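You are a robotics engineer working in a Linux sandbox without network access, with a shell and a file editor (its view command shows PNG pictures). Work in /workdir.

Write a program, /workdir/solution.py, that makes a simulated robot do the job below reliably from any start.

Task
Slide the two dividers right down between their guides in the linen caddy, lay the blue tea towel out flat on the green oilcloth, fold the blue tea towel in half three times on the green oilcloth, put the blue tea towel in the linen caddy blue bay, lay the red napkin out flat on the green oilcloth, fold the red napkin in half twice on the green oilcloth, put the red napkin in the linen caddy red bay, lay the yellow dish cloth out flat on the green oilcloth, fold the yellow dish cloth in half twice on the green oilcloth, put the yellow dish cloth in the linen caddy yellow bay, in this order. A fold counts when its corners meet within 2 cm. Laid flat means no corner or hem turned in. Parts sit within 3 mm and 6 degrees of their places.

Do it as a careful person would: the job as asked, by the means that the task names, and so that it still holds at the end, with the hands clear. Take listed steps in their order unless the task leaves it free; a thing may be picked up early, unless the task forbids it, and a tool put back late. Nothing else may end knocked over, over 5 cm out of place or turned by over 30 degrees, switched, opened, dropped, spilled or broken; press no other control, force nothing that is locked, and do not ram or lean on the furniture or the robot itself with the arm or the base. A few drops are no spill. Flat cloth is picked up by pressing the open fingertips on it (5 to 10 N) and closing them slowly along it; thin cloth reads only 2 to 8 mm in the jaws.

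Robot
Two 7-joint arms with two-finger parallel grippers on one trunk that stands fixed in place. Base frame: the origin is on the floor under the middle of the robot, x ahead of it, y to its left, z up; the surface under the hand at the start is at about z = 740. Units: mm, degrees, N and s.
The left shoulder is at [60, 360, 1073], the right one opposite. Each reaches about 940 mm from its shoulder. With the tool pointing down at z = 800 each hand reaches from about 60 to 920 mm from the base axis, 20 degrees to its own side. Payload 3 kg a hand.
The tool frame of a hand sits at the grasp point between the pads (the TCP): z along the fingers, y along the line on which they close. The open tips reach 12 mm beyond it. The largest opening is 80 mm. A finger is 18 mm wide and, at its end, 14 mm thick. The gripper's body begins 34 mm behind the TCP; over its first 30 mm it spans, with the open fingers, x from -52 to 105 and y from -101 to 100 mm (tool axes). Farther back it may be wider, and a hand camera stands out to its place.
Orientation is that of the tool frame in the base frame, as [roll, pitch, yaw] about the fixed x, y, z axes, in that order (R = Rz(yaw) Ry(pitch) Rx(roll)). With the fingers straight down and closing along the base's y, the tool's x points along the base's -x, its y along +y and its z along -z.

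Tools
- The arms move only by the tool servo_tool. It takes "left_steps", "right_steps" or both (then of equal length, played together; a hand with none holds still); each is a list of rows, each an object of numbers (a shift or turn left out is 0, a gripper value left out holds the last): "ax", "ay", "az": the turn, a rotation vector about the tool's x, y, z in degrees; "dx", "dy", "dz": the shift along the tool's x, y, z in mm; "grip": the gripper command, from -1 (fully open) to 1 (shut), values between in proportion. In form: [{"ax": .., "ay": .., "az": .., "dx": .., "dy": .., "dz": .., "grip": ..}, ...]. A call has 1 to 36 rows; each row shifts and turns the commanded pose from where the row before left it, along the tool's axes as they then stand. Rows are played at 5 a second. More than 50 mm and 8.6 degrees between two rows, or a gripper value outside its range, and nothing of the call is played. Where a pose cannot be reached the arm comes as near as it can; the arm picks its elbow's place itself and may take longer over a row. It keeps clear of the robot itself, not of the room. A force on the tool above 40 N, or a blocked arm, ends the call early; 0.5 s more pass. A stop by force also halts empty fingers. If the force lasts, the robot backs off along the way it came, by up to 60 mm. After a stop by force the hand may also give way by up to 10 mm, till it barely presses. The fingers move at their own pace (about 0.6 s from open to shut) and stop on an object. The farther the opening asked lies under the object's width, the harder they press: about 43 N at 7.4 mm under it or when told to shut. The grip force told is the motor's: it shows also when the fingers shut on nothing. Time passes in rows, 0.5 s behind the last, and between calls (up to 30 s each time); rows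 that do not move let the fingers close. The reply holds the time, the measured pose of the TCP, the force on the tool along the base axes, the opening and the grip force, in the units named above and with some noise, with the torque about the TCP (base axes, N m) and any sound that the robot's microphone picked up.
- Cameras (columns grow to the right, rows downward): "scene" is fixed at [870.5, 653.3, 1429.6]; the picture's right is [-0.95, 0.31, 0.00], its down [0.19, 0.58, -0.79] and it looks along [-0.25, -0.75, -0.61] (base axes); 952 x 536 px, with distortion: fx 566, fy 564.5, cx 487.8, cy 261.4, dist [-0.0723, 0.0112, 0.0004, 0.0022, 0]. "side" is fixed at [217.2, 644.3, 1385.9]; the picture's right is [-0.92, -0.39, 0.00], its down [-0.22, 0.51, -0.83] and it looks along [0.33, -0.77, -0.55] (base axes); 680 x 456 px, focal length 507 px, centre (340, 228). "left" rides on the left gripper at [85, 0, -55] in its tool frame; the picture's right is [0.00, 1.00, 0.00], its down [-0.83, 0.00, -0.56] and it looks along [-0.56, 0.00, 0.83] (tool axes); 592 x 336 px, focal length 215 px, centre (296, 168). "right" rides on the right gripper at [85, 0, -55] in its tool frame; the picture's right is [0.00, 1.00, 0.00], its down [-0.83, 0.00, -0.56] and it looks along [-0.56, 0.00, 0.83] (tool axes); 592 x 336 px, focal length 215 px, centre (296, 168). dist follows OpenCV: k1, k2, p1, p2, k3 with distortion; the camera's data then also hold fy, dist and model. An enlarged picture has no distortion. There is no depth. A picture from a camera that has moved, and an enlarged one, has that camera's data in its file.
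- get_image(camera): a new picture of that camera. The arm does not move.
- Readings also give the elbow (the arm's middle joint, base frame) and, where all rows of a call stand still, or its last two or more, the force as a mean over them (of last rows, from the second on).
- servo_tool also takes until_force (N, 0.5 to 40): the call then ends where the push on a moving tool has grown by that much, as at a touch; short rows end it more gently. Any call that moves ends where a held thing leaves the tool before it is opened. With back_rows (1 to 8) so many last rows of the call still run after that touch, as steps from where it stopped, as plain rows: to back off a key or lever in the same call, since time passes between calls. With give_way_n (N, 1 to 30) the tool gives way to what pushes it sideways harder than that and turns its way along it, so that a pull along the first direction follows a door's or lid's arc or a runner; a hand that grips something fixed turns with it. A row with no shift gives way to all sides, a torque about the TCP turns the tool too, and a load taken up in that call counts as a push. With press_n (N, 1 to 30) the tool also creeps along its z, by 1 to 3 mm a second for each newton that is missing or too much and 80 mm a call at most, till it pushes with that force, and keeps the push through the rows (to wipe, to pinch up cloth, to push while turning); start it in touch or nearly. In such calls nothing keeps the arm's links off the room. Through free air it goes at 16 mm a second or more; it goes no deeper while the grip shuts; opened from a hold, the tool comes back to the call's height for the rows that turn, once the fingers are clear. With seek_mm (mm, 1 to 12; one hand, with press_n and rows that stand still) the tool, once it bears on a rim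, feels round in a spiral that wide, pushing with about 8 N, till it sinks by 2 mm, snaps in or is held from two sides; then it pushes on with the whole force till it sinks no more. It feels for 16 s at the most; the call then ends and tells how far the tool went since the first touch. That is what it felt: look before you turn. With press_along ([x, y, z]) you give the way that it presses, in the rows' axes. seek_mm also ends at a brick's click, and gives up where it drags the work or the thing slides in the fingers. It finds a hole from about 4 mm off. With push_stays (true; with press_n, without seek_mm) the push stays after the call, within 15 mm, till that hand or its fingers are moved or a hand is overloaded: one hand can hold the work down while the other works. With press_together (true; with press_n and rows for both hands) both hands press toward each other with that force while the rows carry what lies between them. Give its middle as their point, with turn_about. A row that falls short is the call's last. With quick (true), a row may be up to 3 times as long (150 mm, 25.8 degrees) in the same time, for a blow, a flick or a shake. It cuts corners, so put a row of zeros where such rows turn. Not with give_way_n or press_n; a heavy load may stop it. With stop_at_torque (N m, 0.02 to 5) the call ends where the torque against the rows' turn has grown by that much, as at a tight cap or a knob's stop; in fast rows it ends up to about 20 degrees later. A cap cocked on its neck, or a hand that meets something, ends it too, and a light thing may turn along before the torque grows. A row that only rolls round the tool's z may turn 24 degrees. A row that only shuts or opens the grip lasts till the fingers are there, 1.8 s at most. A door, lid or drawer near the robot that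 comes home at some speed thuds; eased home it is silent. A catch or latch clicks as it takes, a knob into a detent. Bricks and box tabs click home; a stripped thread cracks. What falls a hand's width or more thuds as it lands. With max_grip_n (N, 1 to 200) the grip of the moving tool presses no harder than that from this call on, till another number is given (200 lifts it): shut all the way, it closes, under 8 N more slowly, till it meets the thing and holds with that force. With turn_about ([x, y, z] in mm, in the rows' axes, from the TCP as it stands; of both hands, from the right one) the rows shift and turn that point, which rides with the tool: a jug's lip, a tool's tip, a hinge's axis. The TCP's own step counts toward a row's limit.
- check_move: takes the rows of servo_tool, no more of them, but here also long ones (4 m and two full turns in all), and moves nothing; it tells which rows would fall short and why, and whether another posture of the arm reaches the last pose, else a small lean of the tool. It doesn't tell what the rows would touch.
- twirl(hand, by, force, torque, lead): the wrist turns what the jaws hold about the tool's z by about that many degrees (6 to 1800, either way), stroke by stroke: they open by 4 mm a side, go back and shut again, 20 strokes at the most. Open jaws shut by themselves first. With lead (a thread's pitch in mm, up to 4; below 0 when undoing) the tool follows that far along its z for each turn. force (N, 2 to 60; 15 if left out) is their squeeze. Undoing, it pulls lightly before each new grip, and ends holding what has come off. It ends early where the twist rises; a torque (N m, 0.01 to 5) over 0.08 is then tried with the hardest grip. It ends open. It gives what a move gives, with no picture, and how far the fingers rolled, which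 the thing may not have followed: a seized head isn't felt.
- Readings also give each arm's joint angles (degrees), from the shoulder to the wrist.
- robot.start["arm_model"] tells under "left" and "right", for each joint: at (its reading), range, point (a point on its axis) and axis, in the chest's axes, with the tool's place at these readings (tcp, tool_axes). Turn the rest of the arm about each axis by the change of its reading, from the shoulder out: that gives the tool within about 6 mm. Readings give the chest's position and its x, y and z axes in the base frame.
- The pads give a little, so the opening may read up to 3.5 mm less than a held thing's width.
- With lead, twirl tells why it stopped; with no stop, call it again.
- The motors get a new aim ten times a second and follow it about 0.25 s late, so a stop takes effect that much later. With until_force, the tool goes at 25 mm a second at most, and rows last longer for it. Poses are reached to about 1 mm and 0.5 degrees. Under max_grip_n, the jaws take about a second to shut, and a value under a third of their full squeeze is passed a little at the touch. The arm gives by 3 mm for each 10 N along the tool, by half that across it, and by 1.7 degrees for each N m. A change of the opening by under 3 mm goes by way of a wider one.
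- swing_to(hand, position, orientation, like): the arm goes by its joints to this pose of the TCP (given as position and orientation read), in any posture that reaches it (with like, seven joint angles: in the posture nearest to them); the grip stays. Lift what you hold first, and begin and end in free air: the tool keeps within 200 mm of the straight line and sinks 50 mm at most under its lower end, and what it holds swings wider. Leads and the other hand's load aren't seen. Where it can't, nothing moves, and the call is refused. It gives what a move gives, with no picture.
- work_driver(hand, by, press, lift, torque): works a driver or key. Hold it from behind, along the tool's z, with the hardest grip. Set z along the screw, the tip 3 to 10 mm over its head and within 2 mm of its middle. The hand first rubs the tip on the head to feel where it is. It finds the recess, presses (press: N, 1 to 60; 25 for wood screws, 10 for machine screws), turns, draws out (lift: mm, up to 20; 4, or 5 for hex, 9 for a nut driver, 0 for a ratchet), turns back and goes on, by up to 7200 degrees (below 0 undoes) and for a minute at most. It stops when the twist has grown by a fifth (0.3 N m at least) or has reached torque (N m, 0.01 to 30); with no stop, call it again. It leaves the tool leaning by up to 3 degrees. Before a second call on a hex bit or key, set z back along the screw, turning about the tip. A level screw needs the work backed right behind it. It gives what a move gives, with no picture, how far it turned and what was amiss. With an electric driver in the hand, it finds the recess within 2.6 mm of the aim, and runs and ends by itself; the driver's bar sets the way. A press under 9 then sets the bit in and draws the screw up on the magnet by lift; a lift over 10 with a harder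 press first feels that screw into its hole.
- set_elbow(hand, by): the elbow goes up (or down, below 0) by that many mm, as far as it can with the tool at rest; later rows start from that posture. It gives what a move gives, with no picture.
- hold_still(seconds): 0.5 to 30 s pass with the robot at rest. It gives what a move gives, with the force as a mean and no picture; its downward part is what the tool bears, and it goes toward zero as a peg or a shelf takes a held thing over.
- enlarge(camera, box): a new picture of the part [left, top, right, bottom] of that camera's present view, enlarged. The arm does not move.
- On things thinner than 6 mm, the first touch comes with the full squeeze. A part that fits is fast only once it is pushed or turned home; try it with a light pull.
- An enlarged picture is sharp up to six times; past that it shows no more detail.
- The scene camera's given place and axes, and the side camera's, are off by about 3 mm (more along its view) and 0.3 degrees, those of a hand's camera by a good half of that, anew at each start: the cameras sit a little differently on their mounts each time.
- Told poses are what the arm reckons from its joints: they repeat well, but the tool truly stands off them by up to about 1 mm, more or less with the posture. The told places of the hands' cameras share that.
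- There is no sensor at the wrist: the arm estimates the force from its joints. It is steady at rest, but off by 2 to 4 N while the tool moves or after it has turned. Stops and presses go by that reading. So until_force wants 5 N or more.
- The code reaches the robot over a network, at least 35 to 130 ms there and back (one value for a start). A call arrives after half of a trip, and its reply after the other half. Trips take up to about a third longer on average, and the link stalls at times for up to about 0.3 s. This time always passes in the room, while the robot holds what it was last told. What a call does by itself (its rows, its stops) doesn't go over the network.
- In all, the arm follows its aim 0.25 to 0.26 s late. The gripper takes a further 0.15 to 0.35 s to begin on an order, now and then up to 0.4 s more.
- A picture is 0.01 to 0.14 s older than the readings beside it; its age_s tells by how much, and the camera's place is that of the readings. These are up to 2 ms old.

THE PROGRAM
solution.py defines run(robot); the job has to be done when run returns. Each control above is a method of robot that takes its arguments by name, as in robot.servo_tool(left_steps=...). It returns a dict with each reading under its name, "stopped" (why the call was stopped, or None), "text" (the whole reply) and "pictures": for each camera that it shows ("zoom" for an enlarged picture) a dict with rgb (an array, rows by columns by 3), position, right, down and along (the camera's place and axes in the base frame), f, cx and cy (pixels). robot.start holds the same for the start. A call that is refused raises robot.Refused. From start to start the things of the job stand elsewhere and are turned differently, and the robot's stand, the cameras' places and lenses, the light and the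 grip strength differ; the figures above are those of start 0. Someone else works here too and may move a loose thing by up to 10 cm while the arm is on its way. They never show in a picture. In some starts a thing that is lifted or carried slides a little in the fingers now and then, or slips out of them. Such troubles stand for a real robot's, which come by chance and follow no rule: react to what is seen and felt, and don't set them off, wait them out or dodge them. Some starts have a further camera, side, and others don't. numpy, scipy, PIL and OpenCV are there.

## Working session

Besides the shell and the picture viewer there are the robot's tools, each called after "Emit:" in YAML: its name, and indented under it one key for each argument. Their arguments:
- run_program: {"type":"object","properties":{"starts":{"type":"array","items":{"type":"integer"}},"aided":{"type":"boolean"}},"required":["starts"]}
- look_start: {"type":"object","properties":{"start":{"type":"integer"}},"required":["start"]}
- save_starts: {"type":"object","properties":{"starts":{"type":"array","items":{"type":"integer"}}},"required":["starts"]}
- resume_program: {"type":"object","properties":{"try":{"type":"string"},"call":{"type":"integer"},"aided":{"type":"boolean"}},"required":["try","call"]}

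Start 0 reads:
time_s: 0.0
left_position: [625.1, 156.1, 1088.6]
left_orientation: [-179.9, 0.0, -180.0]
left_ft_force: [0.0, 0.0, 0.0]
left_moment: [0.0, 0.0, 0.0]
left_finger_gap: 80.0
left_grasp_force: 0.1
left_joint angles: [16.0, 8.4, 4.1, 105.2, -0.6, 66.4, 20.3]
left_elbow: [180.9, 319.0, 1374.2]
right_position: [487.9, -322.5, 994.1]
right_orientation: [-179.9, 0.0, -179.9]
right_ft_force: [0.0, 0.0, 0.0]
right_moment: [0.0, 0.0, 0.0]
right_finger_gap: 80.0
right_grasp_force: 0.0
right_joint angles: [0.2, -14.2, 4.7, 146.6, 1.5, 47.6, 3.7]
right_elbow: [62.0, -352.8, 1400.1]
chest position: [0.1, -0.1, 1072.9]
chest axes: [[1.0, 0.0004, 0.0], [-0.0004, 1.0, 0.0], [0.0, 0.0, 1.0]]
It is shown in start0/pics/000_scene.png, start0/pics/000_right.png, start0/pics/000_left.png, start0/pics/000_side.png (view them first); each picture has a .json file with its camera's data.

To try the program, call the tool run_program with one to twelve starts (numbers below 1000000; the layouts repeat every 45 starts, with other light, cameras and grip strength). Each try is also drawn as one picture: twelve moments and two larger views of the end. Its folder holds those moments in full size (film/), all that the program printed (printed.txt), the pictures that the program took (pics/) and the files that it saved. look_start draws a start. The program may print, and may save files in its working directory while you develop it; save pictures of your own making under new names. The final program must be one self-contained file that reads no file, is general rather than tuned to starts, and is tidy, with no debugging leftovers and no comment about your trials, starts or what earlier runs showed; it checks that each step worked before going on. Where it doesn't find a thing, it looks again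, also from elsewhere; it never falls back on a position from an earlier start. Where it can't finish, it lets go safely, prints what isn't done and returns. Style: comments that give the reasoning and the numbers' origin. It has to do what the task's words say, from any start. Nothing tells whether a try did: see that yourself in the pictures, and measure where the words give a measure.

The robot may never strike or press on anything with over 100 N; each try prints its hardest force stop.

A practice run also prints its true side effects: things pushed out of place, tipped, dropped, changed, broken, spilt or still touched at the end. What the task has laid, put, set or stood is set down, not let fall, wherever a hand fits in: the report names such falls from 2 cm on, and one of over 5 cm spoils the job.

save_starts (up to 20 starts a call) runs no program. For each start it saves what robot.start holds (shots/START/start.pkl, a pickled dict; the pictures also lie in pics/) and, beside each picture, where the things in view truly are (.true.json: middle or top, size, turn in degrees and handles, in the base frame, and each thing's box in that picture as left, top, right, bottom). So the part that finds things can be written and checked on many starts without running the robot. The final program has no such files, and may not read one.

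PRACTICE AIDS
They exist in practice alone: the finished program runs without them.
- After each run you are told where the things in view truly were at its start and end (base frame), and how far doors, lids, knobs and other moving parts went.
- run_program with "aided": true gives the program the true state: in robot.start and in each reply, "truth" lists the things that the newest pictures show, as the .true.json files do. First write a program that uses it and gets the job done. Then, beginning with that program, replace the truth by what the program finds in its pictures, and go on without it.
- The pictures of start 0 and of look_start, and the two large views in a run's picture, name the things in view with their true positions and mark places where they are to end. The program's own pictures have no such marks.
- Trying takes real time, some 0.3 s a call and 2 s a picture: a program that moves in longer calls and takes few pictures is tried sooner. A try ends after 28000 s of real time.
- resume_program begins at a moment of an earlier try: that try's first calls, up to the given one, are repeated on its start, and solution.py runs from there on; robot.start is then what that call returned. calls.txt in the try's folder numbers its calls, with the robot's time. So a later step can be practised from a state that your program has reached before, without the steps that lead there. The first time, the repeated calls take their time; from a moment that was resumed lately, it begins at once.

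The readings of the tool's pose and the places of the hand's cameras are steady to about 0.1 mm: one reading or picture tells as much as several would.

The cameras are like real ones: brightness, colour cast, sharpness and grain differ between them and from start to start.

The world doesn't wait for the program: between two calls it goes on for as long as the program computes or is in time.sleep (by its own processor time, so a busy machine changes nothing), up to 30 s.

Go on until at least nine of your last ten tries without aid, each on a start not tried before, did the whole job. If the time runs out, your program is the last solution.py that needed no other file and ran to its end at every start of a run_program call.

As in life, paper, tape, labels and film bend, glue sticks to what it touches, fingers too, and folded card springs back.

```bash
cd /workdir; ls -laR . | head -60; nproc; free -g; python3 -V; python3 -c "import cv2, scipy, numpy; print(cv2.__version__, scipy.__version__, numpy.__version__)"; pip list 2>/dev/null | head -50
```

```text
.:
total 16
drwxr-xr-x  4 agent agent 4096 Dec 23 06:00 .
drwxr-xr-x 22 root  root  4096 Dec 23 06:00 ..
drwxr-xr-x  2 agent agent 4096 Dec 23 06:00 pics
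drwxr-xr-x  3 agent agent 4096 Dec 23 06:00 start0

./pics:
total 8
drwxr-xr-x 2 agent agent 4096 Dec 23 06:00 .
drwxr-xr-x 4 agent agent 4096 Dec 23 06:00 ..

./start0:
total 12
drwxr-xr-x 3 agent agent 4096 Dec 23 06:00 .
drwxr-xr-x 4 agent agent 4096 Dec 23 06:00 ..
drwxr-xr-x 2 agent agent 4096 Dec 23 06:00 pics

./start0/pics:
total 1600
drwxr-xr-x 2 agent agent   4096 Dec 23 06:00 .
drwxr-xr-x 3 agent agent   4096 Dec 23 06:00 ..
-rw-r--r-- 1 agent agent    194 Jan  1  1970 000_left.json
-rw-r--r-- 1 agent agent 256595 Jan  1  1970 000_left.png
-rw-r--r-- 1 agent agent    195 Jan  1  1970 000_right.json
-rw-r--r-- 1 agent agent 234378 Jan  1  1970 000_right.png
-rw-r--r-- 1 agent agent    272 Jan  1  1970 000_scene.json
-rw-r--r-- 1 agent agent 632379 Jan  1  1970 000_scene.png
-rw-r--r-- 1 agent agent    196 Jan  1  1970 000_side.json
-rw-r--r-- 1 agent agent 480539 Jan  1  1970 000_side.png
2
               total        used        free      shared  buff/cache   available
Mem:               3           0           3           0           0           3
Swap:              0           0           0
Python 3.13.15
4.12.0 1.16.1 2.3.5
```

View /workdir/start0/pics/000_scene.png

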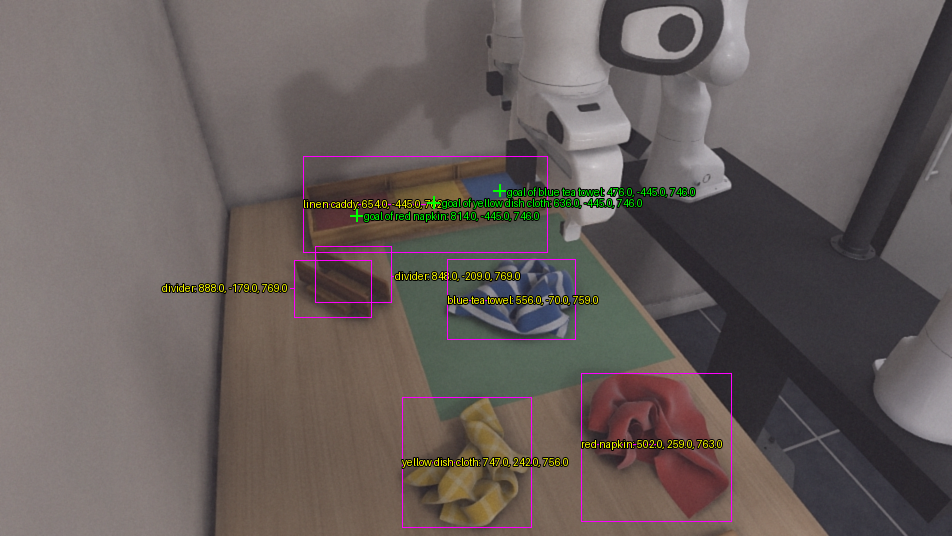

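View /workdir/start0/pics/000_right.png

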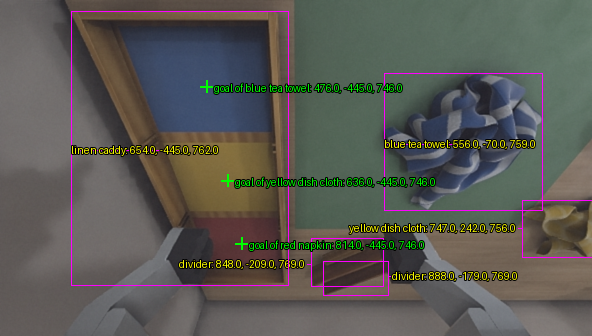

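View /workdir/start0/pics/000_left.png

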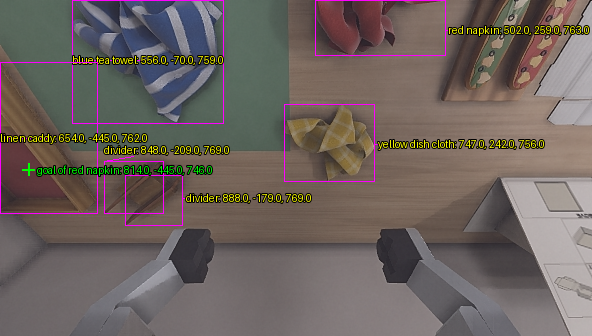

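View /workdir/start0/pics/000_side.png

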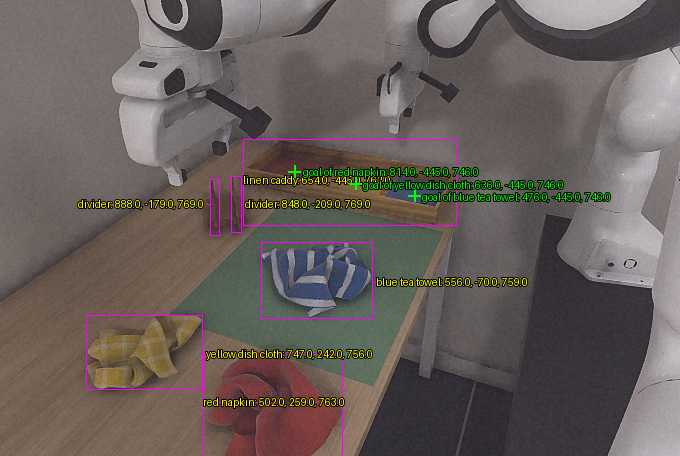

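Emit:
save_starts:
  starts: [0,1,2,3,4,5,6,7,8,9,10,11,12,13,14,15,16,17,18,19]

```text
shots/0: start.pkl, pics/000_scene.true.json, pics/000_right.true.json, pics/000_left.true.json, pics/000_side.true.json
shots/1: start.pkl, pics/000_scene.true.json, pics/000_right.true.json, pics/000_left.true.json, pics/000_side.true.json
shots/2: start.pkl, pics/000_scene.true.json, pics/000_right.true.json, pics/000_left.true.json, pics/000_side.true.json
shots/3: start.pkl, pics/000_scene.true.json, pics/000_right.true.json, pics/000_left.true.json, pics/000_side.true.json
shots/4: start.pkl, pics/000_scene.true.json, pics/000_right.true.json, pics/000_left.true.json, pics/000_side.true.json
shots/5: start.pkl, pics/000_scene.true.json, pics/000_right.true.json, pics/000_left.true.json, pics/000_side.true.json
shots/6: start.pkl, pics/000_scene.true.json, pics/000_right.true.json, pics/000_left.true.json, pics/000_side.true.json
shots/7: start.pkl, pics/000_scene.true.json, pics/000_right.true.json, pics/000_left.true.json, pics/000_side.true.json
shots/8: start.pkl, pics/000_scene.true.json, pics/000_right.true.json, pics/000_left.true.json, pics/000_side.true.json
shots/9: start.pkl, pics/000_scene.true.json, pics/000_right.true.json, pics/000_left.true.json, pics/000_side.true.json
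shots/10: start.pkl, pics/000_scene.true.json, pics/000_right.true.json, pics/000_left.true.json, pics/000_side.true.json
shots/11: start.pkl, pics/000_scene.true.json, pics/000_right.true.json, pics/000_left.true.json, pics/000_side.true.json
shots/12: start.pkl, pics/000_scene.true.json, pics/000_right.true.json, pics/000_left.true.json, pics/000_side.true.json
shots/13: start.pkl, pics/000_scene.true.json, pics/000_right.true.json, pics/000_left.true.json, pics/000_side.true.json
shots/14: start.pkl, pics/000_scene.true.json, pics/000_right.true.json, pics/000_left.true.json, pics/000_side.true.json
shots/15: start.pkl, pics/000_scene.true.json, pics/000_right.true.json, pics/000_left.true.json, pics/000_side.true.json
shots/16: start.pkl, pics/000_scene.true.json, pics/000_right.true.json, pics/000_left.true.json, pics/000_side.true.json
shots/17: start.pkl, pics/000_scene.true.json, pics/000_right.true.json, pics/000_left.true.json, pics/000_side.true.json
shots/18: start.pkl, pics/000_scene.true.json, pics/000_right.true.json, pics/000_left.true.json, pics/000_side.true.json
shots/19: start.pkl, pics/000_scene.true.json, pics/000_right.true.json, pics/000_left.true.json, pics/000_side.true.json
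```

```bash
cd /workdir; cat start0/pics/*.json; echo; ls -R shots | head -40
```

```text
{"position": [541.2, 155.8, 1144.1], "right": [-0.0021, 1.0, -0.0011], "down": [0.8275, 0.0023, 0.5615], "along": [0.5615, 0.0003, -0.8275], "f": 215.0, "cx": 296.0, "cy": 168.0, "age_s": 0.033}{"position": [402.9, -322.1, 1049.2], "right": [-0.0031, 1.0, -0.0015], "down": [0.8281, 0.0034, 0.5606], "along": [0.5606, 0.0005, -0.8281], "f": 215.0, "cx": 296.0, "cy": 168.0, "age_s": 0.033}{"position": [870.5, 653.3, 1429.6], "right": [-0.9494, 0.314, 0.0], "down": [0.191, 0.5775, -0.7937], "along": [-0.2493, -0.7536, -0.6082], "f": 566.0, "cx": 487.8, "cy": 261.4, "fy": 564.5, "dist": [-0.0723, 0.0112, 0.0004, 0.0022, 0], "model": "radial", "age_s": 0.077}{"position": [217.2, 644.3, 1385.9], "right": [-0.9199, -0.3922, 0.0], "down": [-0.2176, 0.5104, -0.832], "along": [0.3263, -0.7653, -0.5548], "f": 506.8, "cx": 340.0, "cy": 228.0, "age_s": 0.095}
shots:
0
1
10
11
12
13
14
15
16
17
18
19
2
3
4
5
6
7
8
9

shots/0:
pics
start.pkl

shots/0/pics:
000_left.json
000_left.png
000_left.true.json
000_right.json
000_right.png
000_right.true.json
000_scene.json
000_scene.png
000_scene.true.json
000_side.json
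000_side.png
000_side.true.json
```

```bash
cd /workdir; cat shots/0/pics/000_scene.true.json; echo; python3 -c "
import pickle
d=pickle.load(open('shots/0/start.pkl','rb'))
for k,v in d.items():
    if k=='pictures':
        for c,p in v.items(): print(c,{a:(b.shape if hasattr(b,'shape') and b.ndim>1 else b) for a,b in p.items()})
    else: print(k, repr(v))
"
```

```text
{"time_s": 0.0, "things": [{"name": "divider", "centre": [848.0, -209.0, 769.0], "size": [186.0, 6.0, 46.0], "yaw": 127.0, "tilt": 0, "foot_top_z": [746.0, 792.0], "box": [315, 246, 391, 302]}, {"name": "divider", "centre": [888.0, -179.0, 769.0], "size": [186.0, 6.0, 46.0], "yaw": 127.0, "tilt": 0, "foot_top_z": [746.0, 792.0], "box": [294, 260, 371, 317]}, {"name": "blue tea towel", "centre": [556.0, -70.0, 759.0], "corners": [[460.0, -88.0, 746.0], [541.0, -188.0, 742.0], [700.0, -72.0, 753.0], [529.0, 46.0, 741.0]], "top_z": 808.0, "own_corners": [[541.0, -188.0, 742.0], [501.0, -84.0, 741.0], [529.0, 46.0, 741.0], [687.0, -107.0, 746.0]], "lies_open": 0.26, "box": [447, 259, 575, 339]}, {"name": "green oilcloth", "top": [571.0, -90.0, 740.0], "size": [470.0, 400.0], "yaw": 90.0}, {"name": "linen caddy blue bay", "top": [476.0, -445.0, 746.0], "size": [184.0, 142.0], "yaw": 90.0}, {"name": "red napkin", "centre": [502.0, 259.0, 763.0], "corners": [[398.0, 207.0, 746.0], [573.0, 209.0, 746.0], [511.0, 393.0, 741.0], [440.0, 374.0, 752.0]], "top_z": 806.0, "own_corners": [[526.0, 204.0, 741.0], [572.0, 306.0, 763.0], [511.0, 393.0, 741.0], [426.0, 203.0, 741.0]], "lies_open": 0.31, "box": [581, 373, 731, 521]}, {"name": "linen caddy red bay", "top": [814.0, -445.0, 746.0], "size": [184.0, 178.0], "yaw": 90.0}, {"name": "yellow dish cloth", "centre": [747.0, 242.0, 756.0], "corners": [[667.0, 242.0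, 741.0], [727.0, 134.0, 741.0], [845.0, 229.0, 749.0], [756.0, 320.0, 748.0]], "top_z": 795.0, "own_corners": [[845.0, 229.0, 749.0], [793.0, 272.0, 741.0], [667.0, 242.0, 741.0], [727.0, 134.0, 741.0]], "lies_open": 0.26, "box": [402, 397, 531, 527]}, {"name": "linen caddy yellow bay", "top": [636.0, -445.0, 746.0], "size": [184.0, 158.0], "yaw": 90.0}, {"name": "linen caddy", "centre": [654.0, -445.0, 762.0], "size": [202.0, 516.0, 45.0], "yaw": -90.0, "tilt": 0, "foot_top_z": [740.0, 785.0], "box": [303, 156, 547, 252]}]}
stopped None
text 'time_s: 0.0\nleft_position: [625.1, 156.1, 1088.6]\nleft_orientation: [-179.9, 0.0, -180.0]\nleft_ft_force: [0.0, 0.0, 0.0]\nleft_moment: [0.0, 0.0, 0.0]\nleft_finger_gap: 80.0\nleft_grasp_force: 0.1\nleft_joint angles: [16.0, 8.4, 4.1, 105.2, -0.6, 66.4, 20.3]\nleft_elbow: [180.9, 319.0, 1374.2]\nright_position: [487.9, -322.5, 994.1]\nright_orientation: [-179.9, 0.0, -179.9]\nright_ft_force: [0.0, 0.0, 0.0]\nright_moment: [0.0, 0.0, 0.0]\nright_finger_gap: 80.0\nright_grasp_force: 0.0\nright_joint angles: [0.2, -14.2, 4.7, 146.6, 1.5, 47.6, 3.7]\nright_elbow: [62.0, -352.8, 1400.1]\nchest position: [0.1, -0.1, 1072.9]\nchest axes: [[1.0, 0.0004, 0.0], [-0.0004, 1.0, 0.0], [0.0, 0.0, 1.0]]'
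time_s 0.0
left_position [625.1, 156.1, 1088.6]
left_orientation [-179.9, 0.0, -180.0]
left_ft_force [0.0, 0.0, 0.0]
left_moment [0.0, 0.0, 0.0]
left_finger_gap 80.0
left_grasp_force 0.1
left_joint angles [16.0, 8.4, 4.1, 105.2, -0.6, 66.4, 20.3]
left_elbow [180.9, 319.0, 1374.2]
right_position [487.9, -322.5, 994.1]
right_orientation [-179.9, 0.0, -179.9]
right_ft_force [0.0, 0.0, 0.0]
right_moment [0.0, 0.0, 0.0]
right_finger_gap 80.0
right_grasp_force 0.0
right_joint angles [0.2, -14.2, 4.7, 146.6, 1.5, 47.6, 3.7]
right_elbow [62.0, -352.8, 1400.1]
chest position [0.1, -0.1, 1072.9]
chest axes [[1.0, 0.0004, 0.0], [-0.0004, 1.0, 0.0], [0.0, 0.0, 1.0]]
scene {'position': array([ 870.5,  653.3, 1429.6]), 'right': array([-0.9494,  0.314 ,  0.    ]), 'down': array([ 0.191 ,  0.5775, -0.7937]), 'along': array([-0.2493, -0.7536, -0.6082]), 'f': 566.0, 'cx': 487.8, 'cy': 261.4, 'fy': 564.5, 'dist': array([-0.0723,  0.0112,  0.0004,  0.0022,  0.    ]), 'model': 'radial', 'age_s': 0.077, 'rgb': (536, 952, 3)}
right {'position': array([ 402.9, -322.1, 1049.2]), 'right': array([-0.0031,  1.    , -0.0015]), 'down': array([0.8281, 0.0034, 0.5606]), 'along': array([ 5.606e-01,  5.000e-04, -8.281e-01]), 'f': 215.0, 'cx': 296.0, 'cy': 168.0, 'age_s': 0.033, 'rgb': (336, 592, 3)}
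left {'position': array([ 541.2,  155.8, 1144.1]), 'right': array([-0.0021,  1.    , -0.0011]), 'down': array([0.8275, 0.0023, 0.5615]), 'along': array([ 5.615e-01,  3.000e-04, -8.275e-01]), 'f': 215.0, 'cx': 296.0, 'cy': 168.0, 'age_s': 0.033, 'rgb': (336, 592, 3)}
side {'position': array([ 217.2,  644.3, 1385.9]), 'right': array([-0.9199, -0.3922,  0.    ]), 'down': array([-0.2176,  0.5104, -0.832 ]), 'along': array([ 0.3263, -0.7653, -0.5548]), 'f': 506.8, 'cx': 340.0, 'cy': 228.0, 'age_s': 0.095, 'rgb': (456, 680, 3)}
arm_model {'left': {'at': [15.99, 8.4, 4.07, 105.19, -0.6, 66.41, 20.27], 'range': [[-164.0, 164.0], [-99.0, 99.0], [-164.0, 164.0], [6.0, 174.0], [-164.0, 164.0], [-33.0, 179.0], [-209.0, 119.0]], 'point': [[60.0, 360.0, 0.0], [60.0, 360.0, 0.0], [104.4, 347.3, 312.6], [181.0, 319.2, 300.6], [542.5, 186.7, 222.7], [542.5, 186.7, 222.7], [625.0, 156.2, 115.7]], 'axis': [[0.0, 0.0, -1.0], [0.2754, 0.9613, 0.0], [-0.1405, 0.0402, -0.9893], [0.3422, 0.9396, -0.0104], [-0.8598, 0.3176, 0.3998], [0.3461, 0.9382, -0.0008], [-0.0001, 0.0009, 1.0]], 'slides': [False, False, False, False, False, False, False], 'tcp': [625.1, 156.1, 15.7], 'tool_axes': [[-1.0, -0.0004, -0.0001], [-0.0004, 1.0, -0.0009], [0.0001, -0.0009, -1.0]]}, 'right': {'at': [0.25, -14.18, 4.75, 146.62, 1.51, 47.58, 3.74], 'range': [[-164.0, 164.0], [-99.0, 99.0], [-164.0, 164.0], [6.0, 174.0], [-164.0, 164.0], [-33.0, 179.0], [-209.0, 119.0]], 'point': [[60.0, -360.0, 0.0], [60.0, -360.0, 0.0], [-17.4, -360.3, 306.4], [62.2, -353.2, 326.5], [400.3, -328.5, 128.1], [400.3, -328.5, 128.1], [488.0, -322.7, 21.0]], 'axis': [[0.0, 0.0, 1.0], [-0.0043, 1.0, 0.0], [-0.245, -0.0011, 0.9695], [-0.0845, 0.9962, -0.0203], [0.736, 0.0487, -0.6752], [-0.0668, 0.9978, -0.0008], [-0.0008, -0.0009, -1.0]],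 'slides': [False, False, False, False, False, False, False], 'tcp': [487.9, -322.8, -79.0], 'tool_axes': [[-1.0, -0.0016, 0.0008], [-0.0016, 1.0, -0.0009], [-0.0008, -0.0009, -1.0]]}}
```

Emit:
save_starts:
  starts: [20,21,22,23,24,25,26,27,28,29,30,31,32,33,34,35,36,37,38,39]

```text
shots/20: start.pkl, pics/000_scene.true.json, pics/000_right.true.json, pics/000_left.true.json, pics/000_side.true.json
shots/21: start.pkl, pics/000_scene.true.json, pics/000_right.true.json, pics/000_left.true.json, pics/000_side.true.json
shots/22: start.pkl, pics/000_scene.true.json, pics/000_right.true.json, pics/000_left.true.json, pics/000_side.true.json
shots/23: start.pkl, pics/000_scene.true.json, pics/000_right.true.json, pics/000_left.true.json, pics/000_side.true.json
shots/24: start.pkl, pics/000_scene.true.json, pics/000_right.true.json, pics/000_left.true.json, pics/000_side.true.json
shots/25: start.pkl, pics/000_scene.true.json, pics/000_right.true.json, pics/000_left.true.json, pics/000_side.true.json
shots/26: start.pkl, pics/000_scene.true.json, pics/000_right.true.json, pics/000_left.true.json, pics/000_side.true.json
shots/27: start.pkl, pics/000_scene.true.json, pics/000_right.true.json, pics/000_left.true.json, pics/000_side.true.json
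shots/28: start.pkl, pics/000_scene.true.json, pics/000_right.true.json, pics/000_left.true.json, pics/000_side.true.json
shots/29: start.pkl, pics/000_scene.true.json, pics/000_right.true.json, pics/000_left.true.json, pics/000_side.true.json
shots/30: start.pkl, pics/000_scene.true.json, pics/000_right.true.json, pics/000_left.true.json, pics/000_side.true.json
shots/31: start.pkl, pics/000_scene.true.json, pics/000_right.true.json, pics/000_left.true.json, pics/000_side.true.json
shots/32: start.pkl, pics/000_scene.true.json, pics/000_right.true.json, pics/000_left.true.json, pics/000_side.true.json
shots/33: start.pkl, pics/000_scene.true.json, pics/000_right.true.json, pics/000_left.true.json, pics/000_side.true.json
shots/34: start.pkl, pics/000_scene.true.json, pics/000_right.true.json, pics/000_left.true.json, pics/000_side.true.json
shots/35: start.pkl, pics/000_scene.true.json, pics/000_right.true.json, pics/000_left.true.json, pics/000_side.true.json
shots/36: start.pkl, pics/000_scene.true.json, pics/000_right.true.json, pics/000_left.true.json, pics/000_side.true.json
shots/37: start.pkl, pics/000_scene.true.json, pics/000_right.true.json, pics/000_left.true.json, pics/000_side.true.json
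shots/38: start.pkl, pics/000_scene.true.json, pics/000_right.true.json, pics/000_left.true.json, pics/000_side.true.json
shots/39: start.pkl, pics/000_scene.true.json, pics/000_right.true.json, pics/000_left.true.json, pics/000_side.true.json
```

Emit:
save_starts:
  starts: [40,41,42,43,44,45,46,47]

```text
shots/40: start.pkl, pics/000_scene.true.json, pics/000_right.true.json, pics/000_left.true.json, pics/000_side.true.json
shots/41: start.pkl, pics/000_scene.true.json, pics/000_right.true.json, pics/000_left.true.json, pics/000_side.true.json
shots/42: start.pkl, pics/000_scene.true.json, pics/000_right.true.json, pics/000_left.true.json, pics/000_side.true.json
shots/43: start.pkl, pics/000_scene.true.json, pics/000_right.true.json, pics/000_left.true.json, pics/000_side.true.json
shots/44: start.pkl, pics/000_scene.true.json, pics/000_right.true.json, pics/000_left.true.json, pics/000_side.true.json
shots/45: start.pkl, pics/000_scene.true.json, pics/000_right.true.json, pics/000_left.true.json, pics/000_side.true.json
shots/46: start.pkl, pics/000_scene.true.json, pics/000_right.true.json, pics/000_left.true.json, pics/000_side.true.json
shots/47: start.pkl, pics/000_scene.true.json, pics/000_right.true.json, pics/000_left.true.json, pics/000_side.true.json
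```

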